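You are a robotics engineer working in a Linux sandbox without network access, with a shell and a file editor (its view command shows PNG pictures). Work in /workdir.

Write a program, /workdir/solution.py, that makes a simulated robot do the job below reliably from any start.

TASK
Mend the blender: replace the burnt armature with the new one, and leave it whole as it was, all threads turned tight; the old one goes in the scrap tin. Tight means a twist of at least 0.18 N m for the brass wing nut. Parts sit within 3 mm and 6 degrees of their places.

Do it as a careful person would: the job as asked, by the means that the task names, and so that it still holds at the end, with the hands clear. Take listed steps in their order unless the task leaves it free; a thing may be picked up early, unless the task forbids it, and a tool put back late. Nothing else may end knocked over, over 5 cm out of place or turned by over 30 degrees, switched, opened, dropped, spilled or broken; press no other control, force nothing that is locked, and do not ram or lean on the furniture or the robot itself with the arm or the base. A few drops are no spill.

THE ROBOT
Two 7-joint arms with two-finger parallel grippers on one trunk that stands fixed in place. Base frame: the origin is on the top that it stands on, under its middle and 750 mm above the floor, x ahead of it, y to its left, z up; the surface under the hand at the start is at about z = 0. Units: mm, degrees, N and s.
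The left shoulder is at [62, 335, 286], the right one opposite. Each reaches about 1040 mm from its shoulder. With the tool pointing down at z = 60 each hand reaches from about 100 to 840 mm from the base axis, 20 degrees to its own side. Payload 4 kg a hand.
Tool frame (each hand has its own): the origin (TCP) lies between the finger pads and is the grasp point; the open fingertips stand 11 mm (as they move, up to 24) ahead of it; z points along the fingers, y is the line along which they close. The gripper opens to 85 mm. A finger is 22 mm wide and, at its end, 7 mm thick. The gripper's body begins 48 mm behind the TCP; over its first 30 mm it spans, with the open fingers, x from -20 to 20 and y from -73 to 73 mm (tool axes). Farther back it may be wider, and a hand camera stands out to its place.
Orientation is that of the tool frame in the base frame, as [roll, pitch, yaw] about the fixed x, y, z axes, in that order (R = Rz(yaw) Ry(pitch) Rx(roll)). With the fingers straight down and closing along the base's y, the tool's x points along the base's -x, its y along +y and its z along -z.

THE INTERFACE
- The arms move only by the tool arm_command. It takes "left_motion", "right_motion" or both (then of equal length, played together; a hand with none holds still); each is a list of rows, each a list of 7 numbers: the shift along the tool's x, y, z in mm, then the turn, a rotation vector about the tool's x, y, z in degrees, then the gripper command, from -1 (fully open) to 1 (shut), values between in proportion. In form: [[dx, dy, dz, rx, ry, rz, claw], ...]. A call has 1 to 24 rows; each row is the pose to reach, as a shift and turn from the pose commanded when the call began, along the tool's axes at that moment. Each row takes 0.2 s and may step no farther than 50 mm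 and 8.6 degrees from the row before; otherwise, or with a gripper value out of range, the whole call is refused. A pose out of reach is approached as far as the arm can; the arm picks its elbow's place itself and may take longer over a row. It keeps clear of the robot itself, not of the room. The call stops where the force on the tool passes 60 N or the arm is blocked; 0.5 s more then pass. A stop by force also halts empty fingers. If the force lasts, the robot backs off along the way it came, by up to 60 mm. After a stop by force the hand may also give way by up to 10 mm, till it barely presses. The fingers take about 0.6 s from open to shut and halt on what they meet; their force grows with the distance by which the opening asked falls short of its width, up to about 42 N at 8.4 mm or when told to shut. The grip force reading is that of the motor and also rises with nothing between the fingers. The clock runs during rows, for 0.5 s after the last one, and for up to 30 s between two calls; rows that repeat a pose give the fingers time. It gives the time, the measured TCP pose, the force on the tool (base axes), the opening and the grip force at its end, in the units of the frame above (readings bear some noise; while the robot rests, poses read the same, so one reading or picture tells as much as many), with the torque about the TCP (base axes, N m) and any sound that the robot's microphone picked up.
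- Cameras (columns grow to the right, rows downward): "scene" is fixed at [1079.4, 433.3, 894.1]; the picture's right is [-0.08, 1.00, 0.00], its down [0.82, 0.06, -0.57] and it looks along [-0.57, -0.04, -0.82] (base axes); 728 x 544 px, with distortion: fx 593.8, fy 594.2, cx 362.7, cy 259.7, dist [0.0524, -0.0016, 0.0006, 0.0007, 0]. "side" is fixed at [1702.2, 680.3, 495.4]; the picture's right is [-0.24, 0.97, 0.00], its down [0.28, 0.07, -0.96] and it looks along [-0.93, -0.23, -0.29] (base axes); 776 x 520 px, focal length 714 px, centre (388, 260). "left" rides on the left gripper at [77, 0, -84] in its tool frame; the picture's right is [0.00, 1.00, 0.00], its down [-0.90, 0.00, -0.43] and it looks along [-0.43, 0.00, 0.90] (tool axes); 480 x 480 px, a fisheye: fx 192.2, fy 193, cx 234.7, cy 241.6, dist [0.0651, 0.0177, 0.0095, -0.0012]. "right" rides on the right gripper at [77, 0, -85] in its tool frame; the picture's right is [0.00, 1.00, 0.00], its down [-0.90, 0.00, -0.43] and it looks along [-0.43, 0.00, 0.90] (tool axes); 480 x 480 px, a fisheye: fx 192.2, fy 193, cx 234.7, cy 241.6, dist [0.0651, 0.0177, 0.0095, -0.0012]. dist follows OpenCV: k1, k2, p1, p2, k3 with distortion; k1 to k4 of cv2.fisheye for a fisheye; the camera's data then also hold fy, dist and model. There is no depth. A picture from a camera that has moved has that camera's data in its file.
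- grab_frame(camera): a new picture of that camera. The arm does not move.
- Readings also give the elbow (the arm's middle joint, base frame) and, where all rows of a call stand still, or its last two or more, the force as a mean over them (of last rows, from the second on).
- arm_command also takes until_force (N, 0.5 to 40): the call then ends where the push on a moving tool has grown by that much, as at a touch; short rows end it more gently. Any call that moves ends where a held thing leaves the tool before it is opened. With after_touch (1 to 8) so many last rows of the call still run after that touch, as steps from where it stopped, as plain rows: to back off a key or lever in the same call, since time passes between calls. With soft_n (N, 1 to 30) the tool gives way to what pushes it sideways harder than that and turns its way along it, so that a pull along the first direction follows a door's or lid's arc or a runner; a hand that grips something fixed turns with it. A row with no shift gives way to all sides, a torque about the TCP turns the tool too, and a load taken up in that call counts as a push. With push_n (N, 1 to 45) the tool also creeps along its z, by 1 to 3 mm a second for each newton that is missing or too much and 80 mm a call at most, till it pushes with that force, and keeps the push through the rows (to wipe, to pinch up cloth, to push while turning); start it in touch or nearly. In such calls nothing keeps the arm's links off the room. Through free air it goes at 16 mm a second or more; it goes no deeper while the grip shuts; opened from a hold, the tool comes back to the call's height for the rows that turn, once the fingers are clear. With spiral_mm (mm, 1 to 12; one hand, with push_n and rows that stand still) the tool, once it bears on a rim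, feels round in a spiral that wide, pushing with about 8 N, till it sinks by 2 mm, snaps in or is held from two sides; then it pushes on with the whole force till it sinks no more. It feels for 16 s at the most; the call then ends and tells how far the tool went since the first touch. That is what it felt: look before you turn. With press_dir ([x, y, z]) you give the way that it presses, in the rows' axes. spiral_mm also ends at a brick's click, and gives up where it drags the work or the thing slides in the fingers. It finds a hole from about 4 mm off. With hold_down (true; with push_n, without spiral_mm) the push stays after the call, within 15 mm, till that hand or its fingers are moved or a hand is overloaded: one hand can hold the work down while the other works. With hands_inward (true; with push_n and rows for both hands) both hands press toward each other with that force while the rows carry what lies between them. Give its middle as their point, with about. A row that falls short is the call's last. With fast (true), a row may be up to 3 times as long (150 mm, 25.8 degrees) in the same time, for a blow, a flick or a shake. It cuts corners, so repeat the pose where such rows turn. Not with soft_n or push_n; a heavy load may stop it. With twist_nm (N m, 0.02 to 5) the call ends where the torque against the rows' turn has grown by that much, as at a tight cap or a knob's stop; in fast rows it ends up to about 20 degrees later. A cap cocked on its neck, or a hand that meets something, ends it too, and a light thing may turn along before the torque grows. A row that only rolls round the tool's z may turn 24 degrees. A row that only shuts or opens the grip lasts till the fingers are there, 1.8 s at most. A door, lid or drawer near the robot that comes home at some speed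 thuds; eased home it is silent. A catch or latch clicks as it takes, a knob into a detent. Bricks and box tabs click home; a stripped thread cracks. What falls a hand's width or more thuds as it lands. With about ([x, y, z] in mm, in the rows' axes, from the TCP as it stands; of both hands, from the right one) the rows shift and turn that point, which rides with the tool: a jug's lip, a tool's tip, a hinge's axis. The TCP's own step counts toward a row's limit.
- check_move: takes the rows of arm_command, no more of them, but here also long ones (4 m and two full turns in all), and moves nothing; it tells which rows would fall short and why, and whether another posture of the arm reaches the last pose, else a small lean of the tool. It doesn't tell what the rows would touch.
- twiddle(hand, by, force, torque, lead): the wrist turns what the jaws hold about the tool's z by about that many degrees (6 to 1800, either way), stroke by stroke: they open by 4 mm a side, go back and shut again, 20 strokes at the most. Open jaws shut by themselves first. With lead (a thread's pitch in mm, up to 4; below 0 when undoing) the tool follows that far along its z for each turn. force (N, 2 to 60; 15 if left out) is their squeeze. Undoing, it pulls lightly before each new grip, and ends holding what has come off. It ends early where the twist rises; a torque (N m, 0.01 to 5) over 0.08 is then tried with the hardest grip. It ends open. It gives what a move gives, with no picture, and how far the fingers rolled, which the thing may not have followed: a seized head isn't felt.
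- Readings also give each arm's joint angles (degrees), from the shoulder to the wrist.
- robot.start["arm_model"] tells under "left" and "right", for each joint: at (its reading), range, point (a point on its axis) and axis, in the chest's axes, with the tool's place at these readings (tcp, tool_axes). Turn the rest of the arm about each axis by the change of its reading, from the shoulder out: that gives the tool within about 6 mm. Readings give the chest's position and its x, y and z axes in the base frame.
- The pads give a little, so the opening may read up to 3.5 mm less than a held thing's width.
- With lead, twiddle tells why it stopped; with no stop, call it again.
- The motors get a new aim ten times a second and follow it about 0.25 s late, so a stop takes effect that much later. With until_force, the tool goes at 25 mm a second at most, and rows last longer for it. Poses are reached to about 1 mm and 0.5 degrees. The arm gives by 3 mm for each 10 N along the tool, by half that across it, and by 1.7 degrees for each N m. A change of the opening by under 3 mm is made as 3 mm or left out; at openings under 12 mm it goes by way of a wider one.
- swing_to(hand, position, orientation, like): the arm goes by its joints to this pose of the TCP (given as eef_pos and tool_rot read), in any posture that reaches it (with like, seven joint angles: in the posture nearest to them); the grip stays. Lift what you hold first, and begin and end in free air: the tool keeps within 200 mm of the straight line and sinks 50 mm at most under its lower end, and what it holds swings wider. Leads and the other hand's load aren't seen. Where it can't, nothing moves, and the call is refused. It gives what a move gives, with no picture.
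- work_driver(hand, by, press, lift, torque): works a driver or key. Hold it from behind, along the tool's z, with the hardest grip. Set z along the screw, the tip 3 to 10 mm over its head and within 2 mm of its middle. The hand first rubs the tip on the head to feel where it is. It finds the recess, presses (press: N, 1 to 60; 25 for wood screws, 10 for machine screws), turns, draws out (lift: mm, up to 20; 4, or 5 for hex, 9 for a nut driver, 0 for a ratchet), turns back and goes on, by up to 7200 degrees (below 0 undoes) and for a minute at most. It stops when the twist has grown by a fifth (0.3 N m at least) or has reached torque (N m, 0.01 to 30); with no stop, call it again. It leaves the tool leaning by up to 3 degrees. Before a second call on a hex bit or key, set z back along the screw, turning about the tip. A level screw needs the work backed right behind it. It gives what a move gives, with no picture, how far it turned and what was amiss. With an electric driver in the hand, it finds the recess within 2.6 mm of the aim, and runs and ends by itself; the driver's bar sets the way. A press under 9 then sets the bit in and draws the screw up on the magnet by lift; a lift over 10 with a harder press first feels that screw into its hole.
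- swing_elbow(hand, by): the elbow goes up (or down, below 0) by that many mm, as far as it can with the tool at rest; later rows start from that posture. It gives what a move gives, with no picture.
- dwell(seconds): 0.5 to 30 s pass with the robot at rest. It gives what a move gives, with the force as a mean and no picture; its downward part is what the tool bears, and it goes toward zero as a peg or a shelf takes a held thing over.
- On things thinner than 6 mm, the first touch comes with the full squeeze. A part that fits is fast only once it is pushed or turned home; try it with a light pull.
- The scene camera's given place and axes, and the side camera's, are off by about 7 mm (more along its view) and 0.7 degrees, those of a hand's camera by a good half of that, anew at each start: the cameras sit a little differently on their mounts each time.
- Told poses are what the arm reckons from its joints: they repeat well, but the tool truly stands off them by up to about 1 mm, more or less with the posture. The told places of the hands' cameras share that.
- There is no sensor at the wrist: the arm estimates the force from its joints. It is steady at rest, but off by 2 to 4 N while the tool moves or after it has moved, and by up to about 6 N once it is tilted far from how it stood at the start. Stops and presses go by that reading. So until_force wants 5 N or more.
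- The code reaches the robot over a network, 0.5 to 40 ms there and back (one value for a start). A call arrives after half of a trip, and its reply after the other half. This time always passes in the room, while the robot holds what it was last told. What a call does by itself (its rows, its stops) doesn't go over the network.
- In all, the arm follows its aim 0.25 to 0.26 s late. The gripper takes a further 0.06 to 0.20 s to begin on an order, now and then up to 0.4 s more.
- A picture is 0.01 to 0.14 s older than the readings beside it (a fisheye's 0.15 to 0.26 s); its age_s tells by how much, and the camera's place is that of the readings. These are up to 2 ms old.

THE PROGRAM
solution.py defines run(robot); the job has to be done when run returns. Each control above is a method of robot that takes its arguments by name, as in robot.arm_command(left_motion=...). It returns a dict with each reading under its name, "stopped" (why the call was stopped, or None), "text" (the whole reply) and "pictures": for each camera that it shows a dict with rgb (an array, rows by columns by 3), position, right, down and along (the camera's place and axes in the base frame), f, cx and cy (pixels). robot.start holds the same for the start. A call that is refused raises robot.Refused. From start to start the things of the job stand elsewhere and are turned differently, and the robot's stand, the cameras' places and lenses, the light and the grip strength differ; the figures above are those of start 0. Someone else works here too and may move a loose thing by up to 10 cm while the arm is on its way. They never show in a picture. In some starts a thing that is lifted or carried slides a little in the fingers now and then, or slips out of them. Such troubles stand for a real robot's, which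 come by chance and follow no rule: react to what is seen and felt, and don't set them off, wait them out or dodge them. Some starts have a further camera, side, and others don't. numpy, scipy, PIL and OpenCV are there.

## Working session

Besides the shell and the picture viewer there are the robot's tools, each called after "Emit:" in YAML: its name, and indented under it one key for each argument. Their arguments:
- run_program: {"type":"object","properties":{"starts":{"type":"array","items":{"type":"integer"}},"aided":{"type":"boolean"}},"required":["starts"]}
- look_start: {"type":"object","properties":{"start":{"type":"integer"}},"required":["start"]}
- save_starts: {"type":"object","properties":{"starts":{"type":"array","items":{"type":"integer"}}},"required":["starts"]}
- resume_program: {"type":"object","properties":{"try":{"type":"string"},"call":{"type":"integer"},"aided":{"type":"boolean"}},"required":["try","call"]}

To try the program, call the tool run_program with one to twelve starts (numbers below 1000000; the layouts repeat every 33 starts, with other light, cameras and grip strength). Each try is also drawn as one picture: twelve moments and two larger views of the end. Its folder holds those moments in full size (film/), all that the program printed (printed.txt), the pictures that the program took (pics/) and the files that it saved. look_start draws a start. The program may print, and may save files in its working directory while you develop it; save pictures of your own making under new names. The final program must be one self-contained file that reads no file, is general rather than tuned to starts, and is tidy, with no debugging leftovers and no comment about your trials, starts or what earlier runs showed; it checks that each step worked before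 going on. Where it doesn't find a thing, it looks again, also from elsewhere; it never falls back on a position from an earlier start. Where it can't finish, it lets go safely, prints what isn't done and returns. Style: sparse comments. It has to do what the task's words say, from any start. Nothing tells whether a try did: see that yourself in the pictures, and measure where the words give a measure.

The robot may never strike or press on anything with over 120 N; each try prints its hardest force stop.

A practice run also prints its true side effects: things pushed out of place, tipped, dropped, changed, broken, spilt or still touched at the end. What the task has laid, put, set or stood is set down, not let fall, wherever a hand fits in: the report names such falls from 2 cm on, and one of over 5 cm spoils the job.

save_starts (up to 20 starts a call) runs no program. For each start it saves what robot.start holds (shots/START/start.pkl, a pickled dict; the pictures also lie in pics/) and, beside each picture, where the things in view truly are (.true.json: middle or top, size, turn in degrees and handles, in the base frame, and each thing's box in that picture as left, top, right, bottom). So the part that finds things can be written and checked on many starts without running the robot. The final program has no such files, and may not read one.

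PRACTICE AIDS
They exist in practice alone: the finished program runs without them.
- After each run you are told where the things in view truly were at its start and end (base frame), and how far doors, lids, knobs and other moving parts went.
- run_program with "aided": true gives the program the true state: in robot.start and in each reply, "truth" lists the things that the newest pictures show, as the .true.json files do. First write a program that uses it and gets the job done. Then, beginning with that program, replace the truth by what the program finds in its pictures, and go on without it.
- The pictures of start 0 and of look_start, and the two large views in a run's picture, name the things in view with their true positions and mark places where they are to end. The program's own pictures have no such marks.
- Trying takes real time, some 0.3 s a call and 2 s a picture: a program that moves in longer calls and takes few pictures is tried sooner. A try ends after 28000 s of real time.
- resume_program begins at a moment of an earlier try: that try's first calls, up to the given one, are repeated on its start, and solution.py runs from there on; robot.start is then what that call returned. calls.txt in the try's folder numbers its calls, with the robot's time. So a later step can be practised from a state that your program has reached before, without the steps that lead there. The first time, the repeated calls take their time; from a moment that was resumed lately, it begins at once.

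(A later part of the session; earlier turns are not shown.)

```bash
cd /workdir && sed -n 420,800p dev/main.py
```

```text
        end = start._replace(**changes)
        swing = abs(end.yaw - start.yaw) + np.linalg.norm(end.lean - start.lean)
        count = max(1, int(np.ceil(max(np.linalg.norm(end.at - start.at) / step, swing / spin) - 1e-6)))
        return [Aim(*(a + (b - a) * k / count for a, b in zip(start[:3], end[:3])), end.opening)
                for k in range(1, count + 1)] + [end] * hold

    def go(self, until_force=None, twist_nm=None, **leg):
        return self.play([leg], until_force=until_force, twist_nm=twist_nm)

    def play(self, legs, **limits):
        """Runs the legs; False if the arm was stopped or fell short."""
        aims = [self.aim]
        for leg in legs:
            aims += self.leg(aims[-1], **leg)
        limits = {name: limit for name, limit in limits.items() if limit}
        return all(self.send(aims[i:i + 24], limits) for i in range(1, len(aims), 24))

    def send(self, aims, limits):
        start, inverse = self.aim, self.commanded_axes.T
        rows = [np.r_[inverse @ (aim.at - start.at),
                      Rotation.from_matrix(inverse @ tool_axes(aim.yaw, aim.lean)).as_rotvec(degrees=True),
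                      1 - 2 * aim.opening / 85].tolist() for aim in aims]
        self.reply = self.robot.arm_command(left_motion=rows, **limits)
        self.aim = end = aims[-1]
        self.commanded_axes = tool_axes(end.yaw, end.lean)
        stopped = self.reply['stopped']
        short = 'out of reach' in self.reply['text']
        self.adrift = self.adrift or bool(stopped) or short
        arrived = not stopped and not (short and np.linalg.norm(self.position - end.at) > 2)
        if stopped and "row's line" in stopped:
            way = end.at - start.at
            self.aim = end._replace(at=start.at + way * (way @ (self.position - start.at)) / (way @ way + 1e-9))
        elif not arrived:
            self.commanded_axes = self.axes
            yaw = nearest(bearing(-self.axes[:, 0]), (start.yaw + end.yaw) / 2, 360)
            lean = Rotation.from_matrix(self.axes @ tool_axes(yaw).T).as_rotvec(degrees=True)
            self.aim = Aim(self.position, yaw, lean if np.linalg.norm(lean - end.lean) > 1.5 else end.lean, end.opening)
        if self.load and (self.read('grasp_force') < 3 or self.read('opening') < 2 or 'left the tool' in (stopped or '')):
            self.load = None
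            raise Slipped('a part has slipped out of the fingers')
        return arrived

    def settle(self):
        """After a stop the commanded pose is known only roughly; this makes it exact again."""
        if not self.adrift:
            return
        axes = tool_axes(self.aim.yaw, self.aim.lean)
        try:
            self.reply = self.robot.swing_to(
                hand='left', position=self.aim.at.tolist(), like=self.read('joint angles').tolist(),
                orientation=Rotation.from_matrix(axes).as_euler('xyz', degrees=True).tolist())
        except self.robot.Refused:
            return
        self.commanded_axes, self.adrift = axes, False

    def raise_elbow(self):
        try:
            self.reply = self.robot.swing_elbow(hand='left', by=200)
        except self.robot.Refused:
            return
        self.adrift = True

    def twist(self):
        return self.read('wrist_torque')[2]


class Repair:
    def __init__(self, robot):
        self.robot, self.arm = robot, Arm(robot)
        self.mount = np.zeros(6)
        self.motor = self.tin = self.bench = None
        self.nuts = [Part('first wing nut', NUT, STUD_X), Part('second wing nut', NUT, -STUD_X)]
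        self.covers = [Part('jar coupler', COUPLER), Part('water slinger', SLINGER), *self.nuts,
                       Part('top bracket', BRACKET), Part('cooling fan', FAN)]
        self.burnt, self.new = Part('burnt armature', ARMATURE), Part('new armature', ARMATURE)
        self.obstacles = {}
        self.offsets = []  # where along the tool's x the parts are seen as they come off the motor

    def steps(self):
        return ([('find the motor', self.find_motor, ()), ('find the tin', self.find_tin, ()),
                 ('find the new armature', self.find, (self.new,))]
                + [('take off the ' + part.name, self.take_off, (part,)) for part in self.covers]
                + [('put the burnt armature in the tin', self.take_off, (self.burnt,))]
                + [('fit the ' + part.name, self.put_on, (part,)) for part in [self.new] + self.covers[::-1]])

    # Looking

    def look(self):
        arm = self.arm
        arm.settle()
        arm.go(hold=1)
        view = View(self.robot.grab_frame(camera='left')['pictures']['left'], self.mount)
        y, z = arm.read('opening') / 2, fingertip(arm.read('opening'))
        finger = (box((-12.5, 12.5), (y - 1, y + 9.5), (z + 1, z - 40)),
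                  np.r_[box((-12.5, 12.5), (y, y + 13), (z - 3,)), box((-16, 16), (y, y + 22), (z - 40,))],
                  np.r_[box((-16, 16), (y, y + 26), (z - 32,)), box((-22, 22), (0, 75), (-48, -78))])
        in_the_way = [piece * [1, side, 1] for piece in finger for side in (-1, 1)]
        if arm.load and arm.load.kind is ARMATURE:
            in_the_way.append(drum(23, 50, 110))
        for piece in in_the_way:
            view.hide(arm.position + piece @ arm.axes.T)
        return view

    def look_round(self, place, z, aside=0):
        """Views from four sides, beginning with the nearest yaw."""
        middle = self.arm.middle(place)
        first = nearest(self.motor.yaw, middle + 135, 90)
        yaws = np.clip(first - np.arange(4) * 90, middle - 142, middle + 142)
        views = []
        for yaw in yaws if self.arm.aim.yaw > middle else yaws[::-1]:
            self.travel(self.above(place - aside * heading(yaw), z, UPRIGHT), yaw, z)
            views.append(self.look())
        return views

    def find_motor(self):
        self.rest_right_hand()
        home = self.arm.position
        pictures = self.robot.start['pictures'].values()
        for sweep in (0, 30, -30, None):
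            found = [one for picture in pictures for one in motor_candidates(View(picture))]
            tried = []
            for one in sorted(found, key=lambda one: -one.score):
                if one.score > 0.03 and all(apart(one.place, other) > 60 for other in tried):
                    tried.append(one.place)
                    if self.measure_motor(one):
                        return
            if sweep is not None:
                place = SHOULDER + 520 * heading(bearing(home - SHOULDER) + sweep)
                self.travel(place, self.arm.middle(place), SURVEY_Z)
                pictures = [self.look().picture, self.robot.grab_frame(camera='scene')['pictures']['scene']]
        raise Stuck('the motor is nowhere to be seen')

    def measure_motor(self, guess):
        """Fits the motor's pose from all sides, and the first time the hand camera's mount with it."""
        first = self.bench is None
        self.travel(guess.place, self.arm.middle(guess.place) + 90, SURVEY_Z)
        if first:
            self.arm.raise_elbow()
        rough = self.look().locate(PLATE, guess.place, 120, 1.5)
        if rough.score < 0.5:
            return False
        self.motor = rough._replace(yaw=nearest(rough.yaw, self.arm.middle(rough.place) if first else guess.yaw, 180))
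        high = self.look_round(rough.place, SURVEY_Z)
        plates = [view.locate(PLATE, rough.place, 30, 1) for view in high]
        marks = [(view, point, view.pixels(one.place + turn(nearest(one.yaw, self.motor.yaw, 180)) @ point))
                 for view, one in zip(high, plates) for point in BOLTS]
        trust = 1 if first else 100
        motor, mount = adjust(marks, self.motor, self.mount, trust)
        views = list(high)
        for reach in (7, 5, 3):
            for view in views:
                view.mount = mount
            marks = [mark for view in views for mark in motor_marks(view, motor, reach, self.nuts if first else ())]
            motor, mount = adjust(marks, motor, self.mount, trust)
            if motor.score > 0.7:
                return False
            if len(views) == len(high):
                views += self.look_round(motor.place, self.carry_height() - 10 * first)
        self.motor, self.mount = motor, mount
        self.survey = high
        self.bench = Bench(motor.place, high)
        return True

    def check_motor(self):
        """Whether the motor still stands where it was measured; if not, it is measured anew."""
        view = self.look()
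        errors = [np.linalg.norm(view.pixels(self.on_motor(*point)) - pixel)
                  for _, point, pixel in motor_marks(view, self.motor, 5)]
        per_mm = view.picture['f'] / view.camera()[0][2]
        if len(errors) >= 2 and np.median(errors) < 1.5 * per_mm:
            return True
        if not any(self.measure_motor(self.motor) for _ in range(2)):
            raise Stuck('the motor has moved and is not to be seen')
        return False

    def sightings(self, look, around, step, views=()):
        """Likely places of a thing on the bench: in the views at hand, then from more and more places."""
        def looks():
            yield from views
            for side in (None, 0, 180, 90, 270):
                place = around if side is None else self.motor.place + 110 * heading(self.motor.yaw + side)
                place = SHOULDER + (place - SHOULDER) * min(1, 600 / apart(place, SHOULDER))
                self.travel(place, self.arm.middle(place), max(self.carry_height(), 240))
                yield self.look()

        tried = []
        for view in looks():
            for one in view.search(look, around, 360 if views else 240, step)[:8]:
                beside_motor = np.any(np.abs((one.place - self.motor.place) @ turn(self.motor.yaw))[:2] > (75, 55))
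                fresh = all(apart(one.place, other) > 15 for other in tried)
                if self.bench.read(self.bench.top, one.place) and beside_motor and fresh:
                    tried.append(one.place)
                    yield one

    def find_tin(self):
        around, views = (self.tin.place, ()) if self.tin else (self.motor.place, self.survey)
        for one in self.sightings(TIN, around, 2, views):
            if one.score > 0.58:
                self.tin = one
                return
        raise Stuck('the scrap tin is nowhere to be seen')

    def find(self, part):
        kind = part.kind
        views = self.survey if part is self.new and part.place is None else ()
        around = at_height(self.motor.place if part.place is None else part.place, BLOCK_FLOOR * (kind is ARMATURE))
        others = [other.place for other in self.covers if other is not part and other.place is not None]
        for one in self.sightings(kind.look, around, 1, views):
            if any(apart(one.place, other) < 18 for other in others) or apart(one.place, SHOULDER) > 820:
                continue
            if apart(one.place, self.tin.place) < 50 or one.score < (0.3 if kind is NUT else 0.45):
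                continue
            toward = heading(bearing(one.place - SHOULDER))
            place = SHOULDER + toward * min(apart(one.place, SHOULDER) - 40, 660)
            self.travel(place, self.arm.middle(place), HOVER_Z)
            close = self.look().locate(kind.look, one.place, 15, 0.5)
            if close.score > (0.45 if kind is NUT else 0.6):
                self.note(part, close)
                return
        raise Stuck(f'the {part.name} is not to be seen standing on the bench')

    def note(self, part, sighting):
        part.place = sighting.place
        if part.kind.look.symmetry:
            part.yaw = nearest(sighting.yaw, part.yaw, 180)
        if part is self.new:
            part.yaw = self.motor.yaw
            self.obstacles['block'] = at_height(part.place, 0) + drum(43, 0, 45)

    def seen_in_hand(self, part, lead):
        """How far the held part is off along the tool's x."""
        view = self.look()
        foot = self.arm.position + part.kind.grip * self.arm.axes[:, 2]
        one = view.match(part.kind.look, foot, [self.arm.aim.yaw - lead * (part.kind is NUT)], 6, 0.2)
        return (one.place - foot) @ self.arm.axes[:, 0] if one.score > 0.4 else np.inf

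    # Planning

    def on_motor(self, x, y, z):
        return self.motor.place + turn(self.motor.yaw) @ [x, y, z]

    def seat(self, part):
        return self.on_motor(part.offset, 0, part.kind.seat + part.kind.grip)

    def stroke(self):
        """The yaws between which the wrist turns a nut; at both, the fingers pass beside the shaft."""
        wanted = self.arm.middle(self.motor.place) - 90
        low = nearest(self.motor.yaw, wanted, 180)
        low += np.clip(wanted - low, -WING_LEAD, WING_LEAD)
        return low, low + 180

    def carry_height(self):
        return max(HOVER_Z, CARRY_Z + self.arm.load.kind.grip) if self.arm.load else HOVER_Z

    def heights(self, without):
        body = (slab(75, 55, 0, 13), slab(48, 42, 0, 92), slab(49, 15, 0, 140), drum(17, 0, 168))
        solids = [self.motor.place + piece @ turn(self.motor.yaw).T for piece in body]
        tin = slab(44, 44, 0, 82) if without is self.burnt else drum(70, 0, 125)
        solids += [self.tin.place + tin @ turn(self.tin.yaw).T, *self.obstacles.values()]
        for part in self.covers + [self.new]:
            if part is not without and part.place is not None:
                shape = slab(43, 13, 0, 49) if part.kind is BRACKET else drum(part.kind.radius, 0, part.kind.height)
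                solids.append(part.place + shape @ turn(part.yaw).T)
        return self.bench.heights(solids)

    def free_spot(self, part, yaws, lean):
        """A bare, roomy place near the motor where the hand fits in, and the yaw for it."""
        kind, cells, heights = part.kind, self.bench.cells, self.heights(part)
        room = ndimage.distance_transform_edt(self.bench.bare & (heights < 1)) * CELL - kind.radius
        stretch = apart(cells, SHOULDER)
        merit = np.minimum(room, 40) - 0.1 * apart(cells, self.motor.place) - 0.2 * np.maximum(stretch - 600, 0)
        usable = (room > 8) & (stretch < 690) & (stretch > 280)
        spots = cells[usable][np.argsort(-merit[usable])]
        for margin in (15, 5):
            wide = widened(heights, margin)
            for spot in spots:
                for yaw in yaws:
                    poses = [tool_axes(yaw - back, lean) for back in ((0, 2 * WING_LEAD) if kind is NUT else (0,))]
                    if (lean.any() or abs(yaw - self.arm.middle(spot)) < 112) and all(
                            self.bench.admits(wide, self.grip_point(kind, spot, axes), axes, kind.opening)
                            for axes in poses):
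                        return spot, yaw
        raise Stuck(f'there is no room on the bench for the {part.name}')

    @staticmethod
    def grip_point(kind, place, axes):
        dip = 11 * abs(axes[2, 0]) + (kind.opening / 2 + 7) * abs(axes[2, 1])
        reach = fingertip(kind.width)
        return place + UP * max(kind.grip - reach, dip + 1) - reach * axes[:, 2]

    def plan_grip(self, part):
        """Yaw and lean to take the part with: upright and with room to spare, where that can be."""
        kind, heights = part.kind, self.heights(part)
        best = part.yaw - WING_LEAD * (kind is NUT)
        yaws = sorted(best + np.arange(-360, 361, kind.look.symmetry or 15), key=lambda yaw: abs(yaw - best))
        yaws = [yaw for yaw in yaws if abs(yaw - self.arm.middle(part.place)) < 160]
        home = bearing(SHOULDER - part.place)
        for by, margin in ((0, 10), (0, 5), (8, 5), (16, 5), (0, 0), (8, 0), (16, 0), (25, 0)):
            wide = widened(heights, margin)
            for toward in (0, 45, -45, 90, -90, 135, -135, 180) if by else (0,):
                for yaw in yaws:
                    lean = leaning(home + toward, by)
                    axes = tool_axes(yaw, lean)
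                    tcp = self.grip_point(kind, part.place, axes)
                    if in_reach(tcp + 45 * UP, axes) and self.bench.admits(wide, tcp, axes, kind.opening):
                        return yaw, lean
        raise Stuck(f'the hand cannot get at the {part.name}')

    # Moving

    def rest_right_hand(self):
        start = self.robot.start
        inverse = Rotation.from_euler('xyz', start['right_tool_rot'], degrees=True).inv()
        way = inverse.apply([0, min(0, -120 - start['right_eef_pos'][1]), 0])
        self.robot.arm_command(right_motion=[[*(way * k / 12).tolist(), 0, 0, 0, -1] for k in range(1, 13)])

    def travel(self, place, yaw, z=None, lean=UPRIGHT):
        """Goes up, across over everything on the bench and down to z."""
        arm = self.arm
        end = at_height(place, self.carry_height() if z is None else z)
        if np.linalg.norm(arm.aim.at - end) < 0.01 and np.array_equal(lean, arm.aim.lean) and not arm.adrift:
            if arm.go(yaw=yaw, spin=22.5):
                return
        height = max(self.carry_height(), end[2])
        if self.bench:
            crossed = self.bench.read(self.bench.ground, np.linspace(arm.aim.at, end, 30)).max()
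            height = max(height, self.carry_height() + crossed - 150)
        for _ in range(2):
            over = [dict(at=self.above(arm.aim.at, max(height, arm.aim.at[2]), arm.aim.lean)),
                    dict(at=self.above(end, height, lean), yaw=yaw, lean=lean)]
            if arm.play(over + [dict(at=end)]):
                return
            if arm.reply['stopped']:
                arm.go(hold=2)
                break
            arm.raise_elbow()
            arm.settle()
        raise Stuck('the arm does not get through')

    @staticmethod
    def above(point, z, lean):
        """The point at height z, drawn toward the shoulder as far as the reach demands."""
        point = at_height(point, z)
        for _ in range(40):
            if not in_reach(point, tool_axes(0, lean)):
                point = point + 5 * heading(bearing(SHOULDER - point))
        return point

    def hover(self, part, yaw):
        """Brings the hand over the part's seat; yaw is a function, as the motor may have been turned."""
        for _ in range(3):
            self.travel(self.seat(part), yaw())
            if self.check_motor():
                return
        raise Stuck('the motor does not stay put')

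    def holds(self, part):
        return abs(self.arm.read('opening') - part.kind.width) < 2.5

    def grip(self, part):
        self.arm.go(opening=max(part.kind.width - 9, 0))
        return self.holds(part)

    def take_up(self, part):
        """Eases the grip for carrying: jaws that snap shut would fling a part that slips."""
        self.arm.load = part
        self.arm.go(opening=max(float(self.arm.read('opening')) - 2, 0))

    def let_go(self, part, rise):
        self.arm.load = None
        self.arm.play([dict(opening=part.kind.opening), dict(at=self.arm.aim.at + rise * UP, step=12)])

    def touch(self, tcp):
        """Goes straight down until something is met; gives the height over where that was expected."""
        for force in (8, 10):
            self.arm.go(at=tcp - 5 * UP, step=3, until_force=force)
            if self.arm.position[2] < tcp[2] + 1.5:
                break
        return self.arm.position[2] - tcp[2]

    def park(self, part):
```

```bash
cd /workdir && sed -n 800,1200p dev/main.py
```

```text
    def park(self, part):
        """Sets the held part down on a place that it sees to be bare."""
        arm, kind, lean = self.arm, part.kind, self.arm.aim.lean
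        yaws = arm.aim.yaw + np.array([0] if lean.any() else [0, -90, 90, -180, 180])
        for _ in range(4):
            spot, yaw = (part.place, self.plan_grip(part)[0]) if part is self.new else self.free_spot(part, yaws, lean)
            tcp = self.grip_point(kind, spot, tool_axes(yaw, lean))
            part.yaw += yaw - arm.aim.yaw
            self.travel(tcp, yaw, lean=lean)
            if part is self.new or self.is_bare(spot, kind.radius):
                if arm.go(at=tcp + 60 * UP) and arm.go(at=tcp + 20 * UP, step=5, until_force=12) and part.place is None:
                    self.offsets.append(self.seen_in_hand(part, WING_LEAD))
                if self.touch(tcp) < SLIDE:
                    part.place = spot
                    self.let_go(part, 35)
                    return
            self.obstacles[len(self.obstacles)] = spot + drum(kind.radius, 0, 30)
        raise Stuck(f'the {part.name} could not be set down')

    def is_bare(self, spot, radius):
        points = grid(spot, radius, 1)
        amount, clear = self.look().sample(wood, points)
        arm = self.arm
        ahead = ((points - spot) @ arm.axes[:, 0] > -8) & (apart(points, spot) < radius)
        return np.mean((amount * clear)[ahead]) > 0.8

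    def pick(self, part):
        """Takes the part from the bench, and takes it anew until it sits true in the fingers."""
        arm, kind = self.arm, part.kind
        bias = np.clip(np.median(self.offsets), -2.5, 2.5)
        for attempt in range(8):
            yaw, lean = self.plan_grip(part)
            axes = tool_axes(yaw, lean)
            near = self.grip_point(kind, part.place, axes) + UP * (48 if kind is ARMATURE else 35)
            arm.go(opening=kind.opening)
            self.travel(near, yaw, near[2], lean)
            seen = self.look().locate(kind.look, part.place, 12, 0.25)
            if seen.score < 0.55:
                self.find(part)
                continue
            moved = apart(seen.place, part.place) > 5
            turned = nearest(seen.yaw - part.yaw, 0, 180) if kind.look.symmetry else 0
            self.note(part, seen)
            if moved or abs(turned) > 12:
                continue
            axes = tool_axes(yaw + turned, lean)
            tcp = self.grip_point(kind, part.place + bias * heading(yaw), axes)
            arm.go(at=at_height(tcp, near[2]), yaw=yaw + turned, hold=1)
            arm.go(at=tcp, step=5, hold=1, until_force=12)
            if arm.position[2] > tcp[2] + 2 or not (self.grip(part) or lean.any() and arm.read('opening') > 5):
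                self.let_go(part, near[2] - arm.aim.at[2])
                continue
            self.take_up(part)
            if kind is ARMATURE:
                arm.go(at=tcp + 45 * UP, step=4)
                return
            arm.go(at=tcp + 20 * UP, step=10)
            if not lean.any() and abs(self.seen_in_hand(part, -WING_LEAD) - bias) < 2.2 + attempt / 2:
                return
            self.park(part)
        raise Stuck(f'the {part.name} could not be picked up')

    # Taking apart

    def take_off(self, part, slipped=False):
        """Takes the part from the motor; one that has slipped may turn out to be on the bench instead."""
        arm, kind = self.arm, part.kind
        for _ in range(4):
            last_held = arm.position
            arm.go(opening=kind.opening)
            self.hover(part, lambda: self.motor.yaw)
            try:
                if self.unscrew(part) if kind is NUT else self.pull_off(part):
                    arm.go(at=at_height(arm.aim.at, self.carry_height()), step=7)
                    return self.scrap(part) if part is self.burnt else self.park(part)
                self.let_go(part, HOVER_Z - arm.aim.at[2])
                if slipped and part is not self.burnt:
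                    part.place = at_height(last_held, 0)
                    return self.find(part)
            except Slipped:
                slipped = True
        raise Stuck(f'the {part.name} does not come off')

    def pull_off(self, part):
        arm, seat = self.arm, self.seat(part)
        arm.go(at=seat, step=5, hold=1, until_force=12)
        if arm.position[2] > seat[2] + 2 or not self.grip(part):
            return False
        arm.load, part.yaw = part, arm.aim.yaw
        if part.kind is COUPLER:
            arm.go(at=seat + 24 * UP, step=2, hold=3)
            if arm.read('ft_force')[2] < -9:
                arm.go(at=seat, step=2)
                return False
        self.take_up(part)
        return True

    def regrip(self, nut, z, yaw):
        """Lets go of the nut, turns the wrist back over its wings and takes it again."""
        at, over = at_height(self.seat(nut), z), self.seat(nut) + (THREAD + 17) * UP
        self.arm.play([dict(opening=NUT.opening), dict(at=over, lean=UPRIGHT, step=9, hold=1),
                       dict(yaw=yaw, spin=22.5, hold=1)])
        self.arm.go(at=at, step=5, hold=1, until_force=14)
        return self.arm.position[2] < z + 2 and self.grip(nut)

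    def wings(self, nut, lift):
        """The yaw of a nut's wings on its stud, or None if it isn't there."""
        self.arm.go(opening=NUT.opening)
        self.hover(nut, lambda: nearest(self.motor.yaw + 180 * (nut.offset > 0), self.arm.middle(self.motor.place), 360))
        seen = self.look().locate(FITTED_NUT, self.on_motor(nut.offset, 0, NUT.seat + lift), 3, 0.25)
        return seen.yaw if seen.score > 0.2 else None

    def unscrew(self, nut):
        arm, lift, yaw = self.arm, 0.0, None
        for _ in range(24):
            low, high = self.stroke()
            if yaw is None:
                wings = self.wings(nut, lift)
                if wings is None:
                    return False
                yaw = nearest(wings + WING_LEAD, low + 70, 180)
            z = self.seat(nut)[2] + lift
            if not self.regrip(nut, z, yaw):
                yaw = None
                continue
            before = arm.position[2]
            gain = PITCH * (high - yaw) / 360
            pull = 4 if lift > THREAD - 0.8 else gain
            turned = arm.go(at=at_height(arm.aim.at, z + pull), yaw=high, spin=20, hold=1)
            if turned and arm.position[2] - before > 2.2:
                nut.yaw = high - WING_LEAD
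                self.take_up(nut)
                return True
            lift, yaw = min(lift + gain, THREAD), low if turned else None
        return False

    def scrap(self, part):
        """Leans the armature into a corner of the tin, which is too short for it to lie in."""
        arm = self.arm
        for _ in range(4):
            corner, yaw, lean, rest = self.plan_scrap(part)
            self.travel(rest - 10 * heading(corner), yaw, rest[2] + 85, lean)
            if self.tin_stands():
                arm.go(at=rest + 10 * UP - 5 * heading(corner), step=5, until_force=12)
                if self.tin_stands():
                    arm.go(at=at_height(arm.aim.at, rest[2] - 8), step=2, until_force=8)
                    if arm.position[2] < rest[2] + 16:
                        arm.load = None
                        back = -tool_axes(yaw, lean)[:, 2]
                        arm.play([dict(opening=14), dict(opening=30, hold=2), dict(at=arm.aim.at + 60 * back, step=10)])
                        return
            arm.go(at=at_height(arm.aim.at, rest[2] + 85), step=10)
            self.find_tin()
        raise Stuck('the burnt armature does not go into the tin')

    def plan_scrap(self, part):
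        home = bearing(SHOULDER - self.tin.place)
        heights = widened(self.heights(part), 5)
        corners = [nearest(self.tin.yaw + 45 + 90 * k, home, 360) for k in range(4)]
        for corner in sorted(corners, key=lambda corner: abs(corner - home)):
            lean = leaning(corner, 32)
            yaw = nearest(corner + 45, self.arm.middle(self.tin.place), 90)
            axes = tool_axes(yaw, lean)
            rest = self.tin.place - 14 * heading(corner) + TIN_FLOOR * UP - ARMATURE.grip * axes[:, 2]
            if in_reach(rest + 85 * UP, axes) and self.bench.admits(heights, rest + 15 * UP, axes, ARMATURE.opening):
                return corner, yaw, lean, rest
        raise Stuck('the hand cannot get at the tin')

    def tin_stands(self):
        seen = self.look().locate(TIN, self.tin.place, 25, 1)
        return seen.score > 0.4 and apart(seen.place, self.tin.place) < 9

    # Putting together

    def put_on(self, part):
        arm, kind = self.arm, part.kind
        for _ in range(5):
            try:
                self.pick(part)
                held_at = arm.aim.yaw
                self.hover(part, lambda: self.stroke()[1] if kind is NUT else self.motor.yaw)
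                part.yaw += arm.aim.yaw - held_at
                if not (self.holds(part) and self.insert(part)):
                    self.park(part)
                    continue
            except Slipped:
                self.take_off(part, slipped=True)
                continue
            place, part.place, arm.load = part.place, None, None
            if self.screw_down(part) if kind is NUT else self.press_home(part):
                return
            part.place = place
            self.take_off(part, slipped=True)
        raise Stuck(f'the {part.name} does not go on')

    def insert(self, part):
        """Lowers the held part to its seat; where it lands on something, tries again a little aside."""
        arm, kind = self.arm, part.kind
        seat = self.seat(part) + THREAD * UP * (kind is NUT)
        clear = (STUD_TOP if kind is NUT else STATOR_TOP + 6 if kind is ARMATURE else SHAFT_TOP) + kind.grip + 6
        slack = 2.2 if kind is NUT or kind is ARMATURE else 13
        nudges = [(0, 0)] + [(radius, angle) for radius in (1.3, 2.6) for angle in (0, 180, 90, 270)]
        for radius, angle in nudges:
            aim = seat + radius * heading(arm.aim.yaw + angle)
            arm.go(at=at_height(aim, clear), step=5, hold=1, until_force=12)
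            for force in (9, 22, 22) if kind is COUPLER else (9, 12, 12):
                if force > 12:
                    self.grip(part)
                arm.go(at=aim - UP * (force * 0.3 + 1.5), step=3, until_force=force)
                if arm.position[2] < seat[2] + 1.2:
                    break
                aim = at_height(arm.position, seat[2]) if apart(arm.position, seat) < 4 else aim
            if arm.position[2] < seat[2] + slack:
                return self.holds(part)
            arm.go(at=at_height(arm.aim.at, max(clear, arm.position[2] + 4)), step=6)
            self.take_up(part)
            arm.settle()
        return False

    def screw_down(self, nut):
        """Turns the nut down its stud; True if it comes tight at the thread's end."""
        arm, lift, tight = self.arm, THREAD, False
        arm.go(at=at_height(arm.aim.at, arm.position[2] - 3))
        while lift > -3 and not tight:
            low, high = self.stroke()
            z = self.seat(nut)[2] + max(lift, 0)
            if lift < THREAD and not self.regrip(nut, z, high):
                wings = self.wings(nut, max(lift, 0))
                if wings is None or not self.regrip(nut, z, nearest(wings - WING_LEAD, high - 70, 180)):
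                    break
            for _ in range(12):
                if tight or arm.go(at=arm.aim.at - UP * PITCH * (arm.aim.yaw - low) / 360, yaw=low,
                                   spin=15 if lift > 0.7 else 4, twist_nm=0.6 if lift > 0.7 else 0.45):
                    break
                tight = self.tighten(low)
            lift -= PITCH / 2
        self.let_go(nut, HOVER_Z - arm.aim.at[2])
        return tight and lift < 2

    def tighten(self, low):
        """Turns on in small steps while the twist grows; False if the nut still runs free."""
        twists = []
        while len(twists) < 16 and self.arm.aim.yaw > low - 35:
            self.arm.go(yaw=self.arm.aim.yaw - 3, spin=1.5)
            twists.append(self.arm.twist())
            if len(twists) >= 3 and np.mean(twists[-3:]) > TIGHT_NM - 0.04:
                return True
            if len(twists) >= 6 and np.mean(twists[-3:]) < 0.2:
                break
        return False

    def press_home(self, part):
        """Lets go and presses on the part's top with the fingertips; True if that is at its proper height."""
        arm, kind = self.arm, part.kind
        top = self.on_motor(0, 0, kind.seat + kind.height + PRESSING_REACH)
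        self.let_go(part, top[2] + 18 - arm.aim.at[2])
        arm.go(at=top + 18 * UP)
        arm.settle()
        arm.go(opening=12 if kind.seat + kind.height < SHAFT_TOP else 0)
        proud = self.touch(top)
        if kind is COUPLER:
            arm.go(at=top - 28 * UP, step=1.5, until_force=40)
            proud = arm.position[2] - top[2]
        arm.go(at=top + 8 * UP, step=6)
        return abs(proud) < 2.5

    def withdraw(self):
        """Sets down whatever is still held and takes the hand clear."""
        arm = self.arm
        if arm.load:
            with suppress(Stuck, Slipped, self.robot.Refused):
                self.park(arm.load)
        if arm.load:
            grip, arm.load = arm.load.kind.grip, None
            self.touch(at_height(arm.aim.at, grip))
        arm.go(opening=max(arm.aim.opening, min(float(arm.read('opening')) + 10, 85)))
        arm.go(at=self.above(arm.aim.at, max(arm.aim.at[2], 300), arm.aim.lean), step=15)


def run(robot):
    repair = Repair(robot)
    steps = repair.steps()
    try:
        while steps:
            _, step, arguments = steps[0]
            step(*arguments)
            steps.pop(0)
        print('The blender is mended.')
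    except (Stuck, Slipped, robot.Refused) as trouble:
        print(f'Stopped: {trouble}. Not done: {"; ".join(name for name, _, _ in steps)}.')
    with suppress(robot.Refused):
        repair.withdraw()
```

```bash
cd /workdir && cat dev/build.sh dev/lg.sh dev/hooks.py 2>/dev/null; cat dev/x2.py; cat dev/data.py; cat dev/ed.py; ls runs | tail -30; ls runs/019_start2
```

```text
#!/bin/sh
# build.sh [extra.py]: solution.py = main.py + hooks (+ extra); build.sh clean: final file
cd /workdir/dev
if [ "$1" = clean ]; then cp main.py ../solution.py; else cat main.py hooks.py "$@" > ../solution.py; fi
python -m py_compile ../solution.py
#!/bin/sh
# lg.sh run 'from-regex' nlines
sed -n "/$2/,\$p" /workdir/runs/$1/log.txt | sed 's/  */ /g; s/\[ /[/g; s/ \]/]/g; s/arm_c //' | cut -c1-${4:-170} | head -$3


# ---- development hooks ----
import pickle, builtins, traceback, time
np.set_printoptions(suppress=True, precision=1, linewidth=250)
REC=[]; CALLS=[]; STACK=[]; NOW=[0]
def log(*a):
    with open('log.txt','a') as f: builtins.print('%6.1f'%NOW[0],' '*len(STACK),*a,file=f)
def fmt(x):
    if isinstance(x,Part): return x.name
    if isinstance(x,Sighting): return '<%.2f %s %.1f>'%x
    if isinstance(x,(tuple,list)): return '('+','.join(fmt(y) for y in x[:5])+')'
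    if isinstance(x,float): return '%.2f'%x
    if isinstance(x,Look): return x.colour.__name__
    if isinstance(x,View) or callable(x): return '.'
    return str(x)
def wrap(cls,name,quiet=False):
    f=getattr(cls,name)
    def g(s,*a,**k):
        d=name+' '+' '.join(x.colour.__name__ if isinstance(x,Look) else fmt(x) for x in a)
        if not quiet: log('>',d)
        mute=bool(STACK) and STACK[-1].startswith(('search','motor_'))
        STACK.append(d)
        try: r=f(s,*a,**k)
        except Exception as e: STACK.pop(); log('EXC',name,repr(e)); raise
        STACK.pop()
        if r is not None and not mute: log('=',d if quiet else name,fmt(r))
        if name=='measure_motor': log('MOTOR',fmt(s.motor),s.mount.round(2).tolist())
        return r
    setattr(cls,name,g)
for n in 'find_motor measure_motor find_tin find park pick take_off unscrew scrap put_on insert screw_down tighten press_home withdraw recover'.split():
    if hasattr(Repair,n): wrap(Repair,n)
for n in 'check_motor seen_in_hand free_spot plan_grip plan_scrap is_bare tin_stands wings touch'.split():
    if hasattr(Repair,n): wrap(Repair,n,True)
for n in 'locate search'.split(): wrap(View,n,True)
class Spy:
    def __init__(s,r): s._r=r; s.start=r.start; s.Refused=r.Refused; s.last=r.start
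    def __getattr__(s,n):
        def g(**k):
            r=getattr(s._r,n)(**k)
            if n=='grab_frame':
                pic=dict(r['pictures'][k['camera']]); pic['rgb']=cv2.imencode('.png',pic['rgb'])[1]; l=s.last
                REC.append(dict(tag=' / '.join(STACK),pic=pic,truth=r.get('truth'),pose=(np.array(l['left_eef_pos']),Rotation.from_euler('xyz',l['left_tool_rot'],degrees=True).as_matrix()),w=l['left_opening'],t=l['t'],mount=JOB[0].mount))
                log('. pic',len(REC)-1)
            else:
                s.last=r; NOW[0]=r['t']; CALLS.append({a:b for a,b in r.items() if a!='pictures'})
                ex=[x for x in r['text'].split('\n') if x and not x.startswith(('t:','left_','right_','chest','left joints','right joints','stops so')) and 'as was asked' not in x and 'amount asked' not in x]
                log('. #%d'%(len(CALLS)+len(REC)),n[:5],np.array(r['left_eef_pos']),'y%.0f'%((r['left_tool_rot'][2]+180)%360-360),'F',np.array(r['left_ft_force']),'Tz',r['left_wrist_torque'][2],'w',r['left_opening'],'g%.0f'%r['left_grasp_force'],'STOP' if r['stopped'] else '',*(['!!',ex] if ex else []))
            return r
        return g
JOB=[]
_init=Repair.__init__
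def _i(s,r): JOB[:]=[s]; _init(s,r)
Repair.__init__=_i
_run=run
def run(robot):
    try: _run(Spy(robot))
    except Exception: log(traceback.format_exc()); builtins.print(traceback.format_exc()[-600:])
    finally: pickle.dump((REC,CALLS,dict(robot.start)),open('rec.pkl','wb'))

import zlib
RNG=[None]
NAMES={'jar coupler':'coupler','water slinger':'slinger','top bracket':'bracket','cooling fan':'fan','burnt armature':'burnt arm','new armature':'new arm'}
def _truth(part,spot):
    T=[t for t in REC[-1]['truth'] if NAMES.get(part.name,'nut') in t['name'] and t['centre'][2]<100]
    others=[p.place for p in JOB[0].nuts if p is not part and p.place is not None]
    T=[t for t in T if part.kind is not NUT or all(apart(np.array(t['centre']),o)>3 for o in others)]
    return min(T,key=lambda t:apart(np.array(t['centre']),spot)) if T else None
def drop(s,part):
    arm,kind=s.arm,part.kind
    if RNG[0] is None: RNG[0]=np.random.default_rng(zlib.crc32(s.robot.start['pictures']['left']['rgb'].tobytes()))
    rng=RNG[0]
    big=Part('x',kind._replace(radius=40 if kind is ARMATURE else kind.radius))
    spot,yaw=s.free_spot(big,arm.aim.yaw+np.array([0,-90,90,-180,180]),UPRIGHT)
    s.travel(spot,s.arm.middle(spot)+rng.uniform(-90,90))
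    by=rng.choice([0,8]) if kind is ARMATURE or kind is BRACKET else rng.choice([20,35,45])
    arm.go(lean=leaning(bearing(SHOULDER-spot)+rng.uniform(30,90),by),at=at_height(spot,rng.uniform(200,240) if kind is ARMATURE else arm.aim.at[2]))
    arm.load=None; arm.go(opening=kind.opening+10); arm.go(hold=3); arm.go(lean=UPRIGHT,opening=85)
    s.travel(spot,arm.middle(spot),260); s.look()
    t=_truth(part,spot); log('DROP',part.name,by,spot,t)
    if t is None or t['centre'][2]<0: return
    c=np.array(t['centre']); STACK.append('round '+part.name)
    part.place=at_height(c,0); s.obstacles[part.name]=part.place+drum(max(kind.radius,kind.height/2),0,45)
    if s.bench.read(widened(s.bench.ground,120),c)<150: s.look_round(part.place,HOVER_Z,50)
    else: s.look_round(part.place,300,0)
    STACK.pop()
    if kind is not ARMATURE and kind is not BRACKET:
        STACK.append('near '+part.name); o=s.obstacles.pop(part.name)
        try:
            for dy in (0,90):
                part.yaw=arm.middle(c)+dy
                yaw,lean=s.plan_grip(part); near=s.grip_point(kind,part.place,tool_axes(yaw,lean))+35*UP
                arm.go(opening=kind.opening); s.travel(near,yaw,near[2],lean); s.look()
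        except Stuck: pass
        STACK.pop(); s.obstacles[part.name]=o
    if kind is ARMATURE: part.place=None
Repair.park=drop; Repair.scrap=drop
_steps=Repair.steps
def _new(s): s.offsets=[0.5]; s.pick(s.new); drop(s,s.new)
def _chk(s):
    r=s.robot._r.check_move(left_motion=[[0,0,0,0,60,0,0],[900,0,0,0,60,0,0]]); builtins.print({k:v for k,v in r.items() if k not in('pictures','truth')},file=open('chk.txt','a'))
    r=s.robot._r.check_move(left_motion=[[0,0,0,0,20,0,0]]); builtins.print({k:v for k,v in r.items() if k not in('pictures','truth')},file=open('chk.txt','a'))
    r=s.robot._r.check_move(left_motion=[[0,0,0,0,0,a,0] for a in (100,200,300,400)]); builtins.print({k:v for k,v in r.items() if k not in('pictures','truth')},file=open('chk.txt','a'))
Repair.steps=lambda s:_steps(s)[:3]+[('chk',_chk,(s,))]+_steps(s)[3:10]+[('new',_new,(s,))]
import pickle,glob,cv2,numpy as np
np.set_printoptions(suppress=True,precision=2,linewidth=200)
def load(d):
    rec,calls=pickle.load(open(d+"/rec.pkl","rb"))[:2]
    for r in rec:
        if r['pic']['rgb'].ndim<3: r['pic']['rgb']=cv2.imdecode(r['pic']['rgb'],1)
    return rec
def runs(pat='01[23]'): return sorted(glob.glob(f'/workdir/runs/{pat}_start*'),key=lambda d:int(d.split('start')[-1]))
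def tile(ims,cols,name):
    h=max(i.shape[0] for i in ims); w=max(i.shape[1] for i in ims)
    m=np.zeros((h*((len(ims)+cols-1)//cols),w*cols,3),np.uint8)
    for k,i in enumerate(ims):
        if i.ndim==2: i=np.dstack([i]*3)
        m[k//cols*h:k//cols*h+i.shape[0],k%cols*w:k%cols*w+i.shape[1]]=np.clip(i,0,255)
    cv2.imwrite('/workdir/pics/'+name,m[...,::-1])
def edit(*pairs,file='/workdir/dev/main.py'):
    s=open(file).read()
    for a,b in pairs:
        assert s.count(a)==1,(s.count(a),a)
        s=s.replace(a,b)
    open(file,'w').write(s)
def func(name,new,file='/workdir/dev/main.py'):
    import re
    s=open(file).read()
    m=list(re.finditer(r'^( *)def %s\('%name,s,re.M)); assert len(m)==1,(name,len(m)); m=m[0]
    e=re.compile(r'\n+^ {0,%d}\S'%len(m[1]),re.M).search(s,m.end())
    open(file,'w').write(s[:m.start()]+new.strip('\n')+(s[e.start():] if e else '\n'))
013_start9
015_start15
015_start16
015_start17
016_start17
017_start17
017_start18
017_start19
017_start20
017_start21
017_start22
017_start23
017_start24
017_start25
017_start26
017_start27
017_start28
018_start17
019_start0
019_start1
019_start2
019_start29
019_start3
019_start30
019_start31
019_start32
019_start4
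019_start5
019_start6
019_start7
calls.txt
chk.txt
film
film.png
log.txt
pics
printed.txt
rec.pkl
solution.py
```

```bash
cd /workdir && for s in 2 31 6; do echo == $s; dev/lg.sh 019_start$s 'take_off jar' 34 190 | grep -v 'pic '; done; cat runs/019_start2/chk.txt | cut -c1-900
```

```text
== 2
 45.1 > take_off jar coupler
 46.2 . #34 [511.2 291.3 199.8] y-185 F [1.8 0.2 -0.5] Tz 0.16 w 48.5 g0 
 48.9 . #35 [595.1 494. 200.2] y-135 F [-0.5 -1.2 0.] Tz -0.04 w 48.5 g0 
 49.8 . #36 [595.1 494.1 200.] y-135 F [-0.1 -1.3 0.] Tz -0.02 w 48.5 g0 
 49.8 = check_motor True
 52.0 . #38 [594.8 494.5 169.2] y-135 F [1.3 -0.6 0.4] Tz -0.01 w 48.5 g0 
 53.4 . #39 [594.8 494.4 169.3] y-135 F [1.2 -0.3 0.6] Tz -0.04 w 32.9 g40 
 56.9 . #40 [595.2 494.5 195.1] y-135 F [1.1 0.2 -1.4] Tz 0.0 w 32.9 g40 
 58.2 . #41 [595. 494.2 193.8] y-135 F [0.8 -0.3 0.2] Tz 0.08 w 31.1 g0 
 59.1 . #42 [595. 494.2 193.8] y-135 F [0.8 -0.4 -0.4] Tz 0.09 w 48.1 g0 
 60.2 . #43 [595. 494.6 199.9] y-135 F [0.8 -0.6 -1.6] Tz -0.09 w 48.1 g0 
 61.1 . #44 [594.9 494.5 199.8] y-135 F [0.8 -0.6 -1.6] Tz -0.08 w 48.1 g0 
 61.1 = check_motor True
 63.2 . #46 [595.2 494.7 169.4] y-135 F [1.3 -1. 1.3] Tz 0.06 w 48.1 g0 
 64.2 . #47 [595.2 494.8 169.5] y-135 F [1.5 -1. 1.5] Tz 0.06 w 32.6 g36 
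 67.7 . #48 [595. 494.2 193.2] y-135 F [-0.1 1. 0.1] Tz -0.09 w 32.6 g36 
 69.0 . #49 [595.2 494.2 194.] y-135 F [-0.5 0.4 1.1] Tz -0.12 w 31.1 g0 
 69.8 . #50 [595.2 494.2 193.9] y-135 F [-0.9 0.7 0.1] Tz -0.11 w 48.1 g0 
 71.0 . #51 [595. 494. 200.2] y-135 F [0.8 -0.9 -0.9] Tz -0.2 w 48.1 g0 
 71.9 . #52 [595. 494. 200.] y-135 F [0.8 -0.8 -1.] Tz -0.2 w 48.1 g0 
 71.9 = check_motor True
 74.0 . #54 [594.8 494.3 169.7] y-135 F [-0.1 -1.6 0.8] Tz 0.08 w 48.1 g0 
 75.6 . #55 [594.9 494.2 169.9] y-135 F [0.3 -1.2 0.9] Tz 0.13 w 32.6 g36 
 79.1 . #56 [594.7 494.1 192.8] y-135 F [0.7 -0.4 -1.1] Tz 0.09 w 32.6 g36 
 80.5 . #57 [594.8 494.2 194.5] y-135 F [0.7 -0.7 0.4] Tz 0.06 w 31.1 g0 
 81.6 . #58 [594.9 494.3 193.3] y-135 F [0.7 -0.1 -0.5] Tz 0.05 w 48.1 g0 
 82.7 . #59 [595.2 494.2 200.1] y-135 F [0.4 -0.6 0.1] Tz 0.05 w 48.1 g0 
 83.6 . #60 [595.1 494.1 200.] y-135 F [0.3 -0.6 0.2] Tz 0.05 w 48.1 g0 
 83.6 = check_motor True
 85.8 . #62 [594.9 494.5 169.3] y-135 F [0.7 -0.7 1.] Tz 0.01 w 48.1 g0 
== 31
 48.4 > take_off jar coupler
 49.7 . #35 [408.8 345.7 199.9] y-178 F [0.9 1.5 -0.4] Tz 0.17 w 48.5 g0 
 53.8 . #36 [594.4 494.4 200.2] y-135 F [0.3 1.1 1.] Tz 0.14 w 48.5 g0 
 54.8 . #37 [594.5 494.6 200.3] y-135 F [0.2 1. 0.8] Tz 0.13 w 48.5 g0 
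 54.8 = check_motor True
 57.0 . #39 [594.3 495.3 169.4] y-135 F [-0.1 1.2 1.] Tz 0.08 w 48.5 g0 
 58.4 . #40 [594.6 495.1 169.6] y-135 F [0.1 1. 0.6] Tz 0.08 w 32.9 g40 
 61.9 . #41 [595. 495.1 193.5] y-135 F [0.8 0.8 -1.2] Tz -0.11 w 32.9 g39 
 63.3 . #42 [595. 495.1 193.5] y-135 F [0.9 0.8 -1.] Tz -0.11 w 31.1 g0 
 64.2 . #43 [595. 495.1 193.5] y-135 F [0.8 0.9 -1.] Tz -0.1 w 48.1 g0 
 66.5 . #44 [594.6 494.2 200.2] y-135 F [0.5 1.1 -0.8] Tz 0.07 w 48.1 g0 
 67.5 . #45 [594.7 494.4 200.2] y-135 F [0.3 1.5 -0.7] Tz 0.06 w 48.1 g0 
 67.5 = check_motor True
 69.7 . #47 [594.9 494.9 169.6] y-135 F [-0.1 -0.8 -0.2] Tz 0.28 w 48.1 g0 
 71.1 . #48 [594.9 495. 169.8] y-135 F [-0.1 -0.8 -0.2] Tz 0.29 w 32.6 g40 
 74.6 . #49 [594.8 494.8 193.7] y-135 F [0.4 0.5 -1.4] Tz -0.01 w 32.6 g39 
 76.2 . #50 [594.9 494.8 193.9] y-135 F [0.4 0.4 -1.1] Tz -0.05 w 30.7 g0 
 77.4 . #51 [594.8 494.8 193.8] y-135 F [0.2 0.4 -1.5] Tz -0.05 w 48.1 g0 
 79.7 . #52 [594.6 495.1 199.7] y-135 F [0.1 -0.5 1.] Tz 0.02 w 48.1 g0 
 80.6 . #53 [594.6 494.8 200.] y-135 F [0. -0.4 1.1] Tz 0.02 w 48.1 g0 
 80.6 = check_motor True
 82.8 . #55 [594.7 495.1 169.1] y-135 F [1.4 1.3 -0.8] Tz 0.08 w 48.1 g0 
 84.4 . #56 [594.7 495. 169.2] y-135 F [1.6 1.4 -0.5] Tz 0.08 w 32.6 g39 
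 87.9 . #57 [594.8 494.3 193.4] y-135 F [0.4 0.7 -0.4] Tz -0.07 w 32.6 g40 
 89.3 . #58 [594.8 494.4 193.3] y-135 F [0.4 0.7 -0.3] Tz -0.07 w 30.7 g0 
 90.3 . #59 [594.8 494.4 193.2] y-135 F [0.4 0.7 -0.3] Tz -0.07 w 48.1 g0 
 92.6 . #60 [595.2 495. 199.8] y-135 F [0.4 0. -0.5] Tz 0.22 w 48.1 g0 
 93.5 . #61 [595. 495.2 200.2] y-135 F [0.3 0. -0.5] Tz 0.22 w 48.1 g0 
 93.5 = check_motor True
 95.8 . #63 [595.1 494.6 169.5] y-135 F [0.1 0.7 1.] Tz 0.32 w 48.1 g0 
== 6
 45.8 > take_off jar coupler
 47.0 . #34 [424.6 341. 199.8] y-178 F [-0.7 0.9 0.3] Tz -0.01 w 48.4 g0 
 49.9 . #35 [594.7 494.4 199.5] y-135 F [-1.5 0.4 0.1] Tz 0.0 w 48.4 g0 
 50.8 . #36 [594.5 494.4 199.7] y-135 F [-1.5 0.3 0.] Tz -0.01 w 48.4 g0 
 50.8 = check_motor True
 53.0 . #38 [594.3 494.1 168.9] y-135 F [-0.9 -0.5 1.] Tz 0.14 w 48.4 g0 
 54.6 . #39 [595. 494.2 170.2] y-135 F [-1.2 -0.8 3.4] Tz 0.07 w 32.9 g39 
 58.1 . #40 [594.6 494.2 193.5] y-135 F [-0.1 -0.2 0.9] Tz 0.04 w 32.9 g39 
 59.5 . #41 [594.6 494.2 193.4] y-135 F [-0.1 -0.2 1.1] Tz 0.04 w 31.2 g0 
 60.5 . #42 [594.6 494.2 193.4] y-135 F [-0.1 -0.2 1.1] Tz 0.04 w 48.0 g0 
 61.6 . #43 [595. 494. 200.4] y-135 F [-0.7 -0.7 -0.4] Tz -0.06 w 48.0 g0 
 62.5 . #44 [595. 494. 200.2] y-135 F [-0.6 -0.7 -0.4] Tz -0.05 w 48.0 g0 
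 62.5 = check_motor True
 64.6 . #46 [594. 494.5 169.5] y-135 F [-0.6 0.8 0.6] Tz 0.14 w 48.0 g0 
 66.2 . #47 [594.2 494.3 169.7] y-135 F [-0.4 0.6 0.8] Tz 0.15 w 32.4 g39 
 69.8 . #48 [594.4 494.3 193.5] y-135 F [-1.5 -0.2 0.] Tz -0.11 w 32.4 g39 
 71.1 . #49 [594.4 494.4 193.5] y-135 F [-1.6 -0.1 0.4] Tz -0.1 w 31.6 g1 
 72.0 . #50 [594.4 494.4 193.5] y-135 F [-1.5 -0.1 0.2] Tz -0.1 w 48.4 g0 
 73.1 . #51 [594.7 494.2 200.] y-135 F [-1.1 0.1 -0.9] Tz -0.07 w 48.4 g0 
 74.0 . #52 [594.6 494.2 199.9] y-135 F [-1.1 0.2 -0.9] Tz -0.08 w 48.4 g0 
 74.0 = check_motor True
 76.2 . #54 [594.3 494.3 169.] y-135 F [0. 0.5 0.5] Tz 0.07 w 48.4 g0 
 77.8 . #55 [594.3 494.3 169.9] y-135 F [-1.3 0.5 2.7] Tz 0.04 w 33.1 g39 
 81.3 . #56 [594.4 494.4 193.1] y-135 F [-0.9 -0.3 0.] Tz -0.06 w 32.9 g38 
 82.7 . #57 [594.6 494.3 193.4] y-135 F [0. -0.4 0.5] Tz -0.1 w 31.6 g14 
 83.5 . #58 [594.9 494.1 200.2] y-135 F [-0.4 -0.3 0.2] Tz -0.05 w 30.8 g0 STOP !! ['stopped in row 1 (left hand): the held thing left the tool; the commanded pose is now the measured one']
 84.7 . #59 [594.9 494.1 200.2] y-135 F [-0.4 -0.4 0.2] Tz -0.06 w 47.5 g0 
 85.8 . #60 [594.9 494.1 200.2] y-135 F [-0.4 -0.4 0.3] Tz -0.05 w 47.5 g0 
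 86.7 . #61 swing [595. 494.2 200.4] y-135 F [-0.2 -0.1 0.] Tz -0.03 w 47.5 g0 
 87.6 . #62 [594.9 494.1 200.1] y-135 F [-0.1 -0.1 0.] Tz -0.04 w 47.5 g0 
{'stopped': None, 'text': 'left hand would fall short: row 1, 2 (row 1: joint 4 at its end (1 is at the shoulder); short by 0.0 mm and 12.0 degrees; no clear posture reaches the last pose from here)', 'left hand would fall short': 'row 1, 2 (row 1: joint 4 at its end (1 is at the shoulder); short by 0.0 mm and 12.0 degrees; no clear posture reaches the last pose from here)'}
{'stopped': None, 'text': 'every row is in reach', 'every row is in reach': ''}
{'stopped': None, 'text': 'left hand would fall short: row 3, 4 (row 3: joint 6, 7 at its end (1 is at the shoulder); short by 2.0 mm and 60.0 degrees; another posture of the arm reaches the last pose)', 'left hand would fall short': 'row 3, 4 (row 3: joint 6, 7 at its end (1 is at the shoulder); short by 2.0 mm and 60.0 degrees; another posture of the arm reaches the last pose)'}
```

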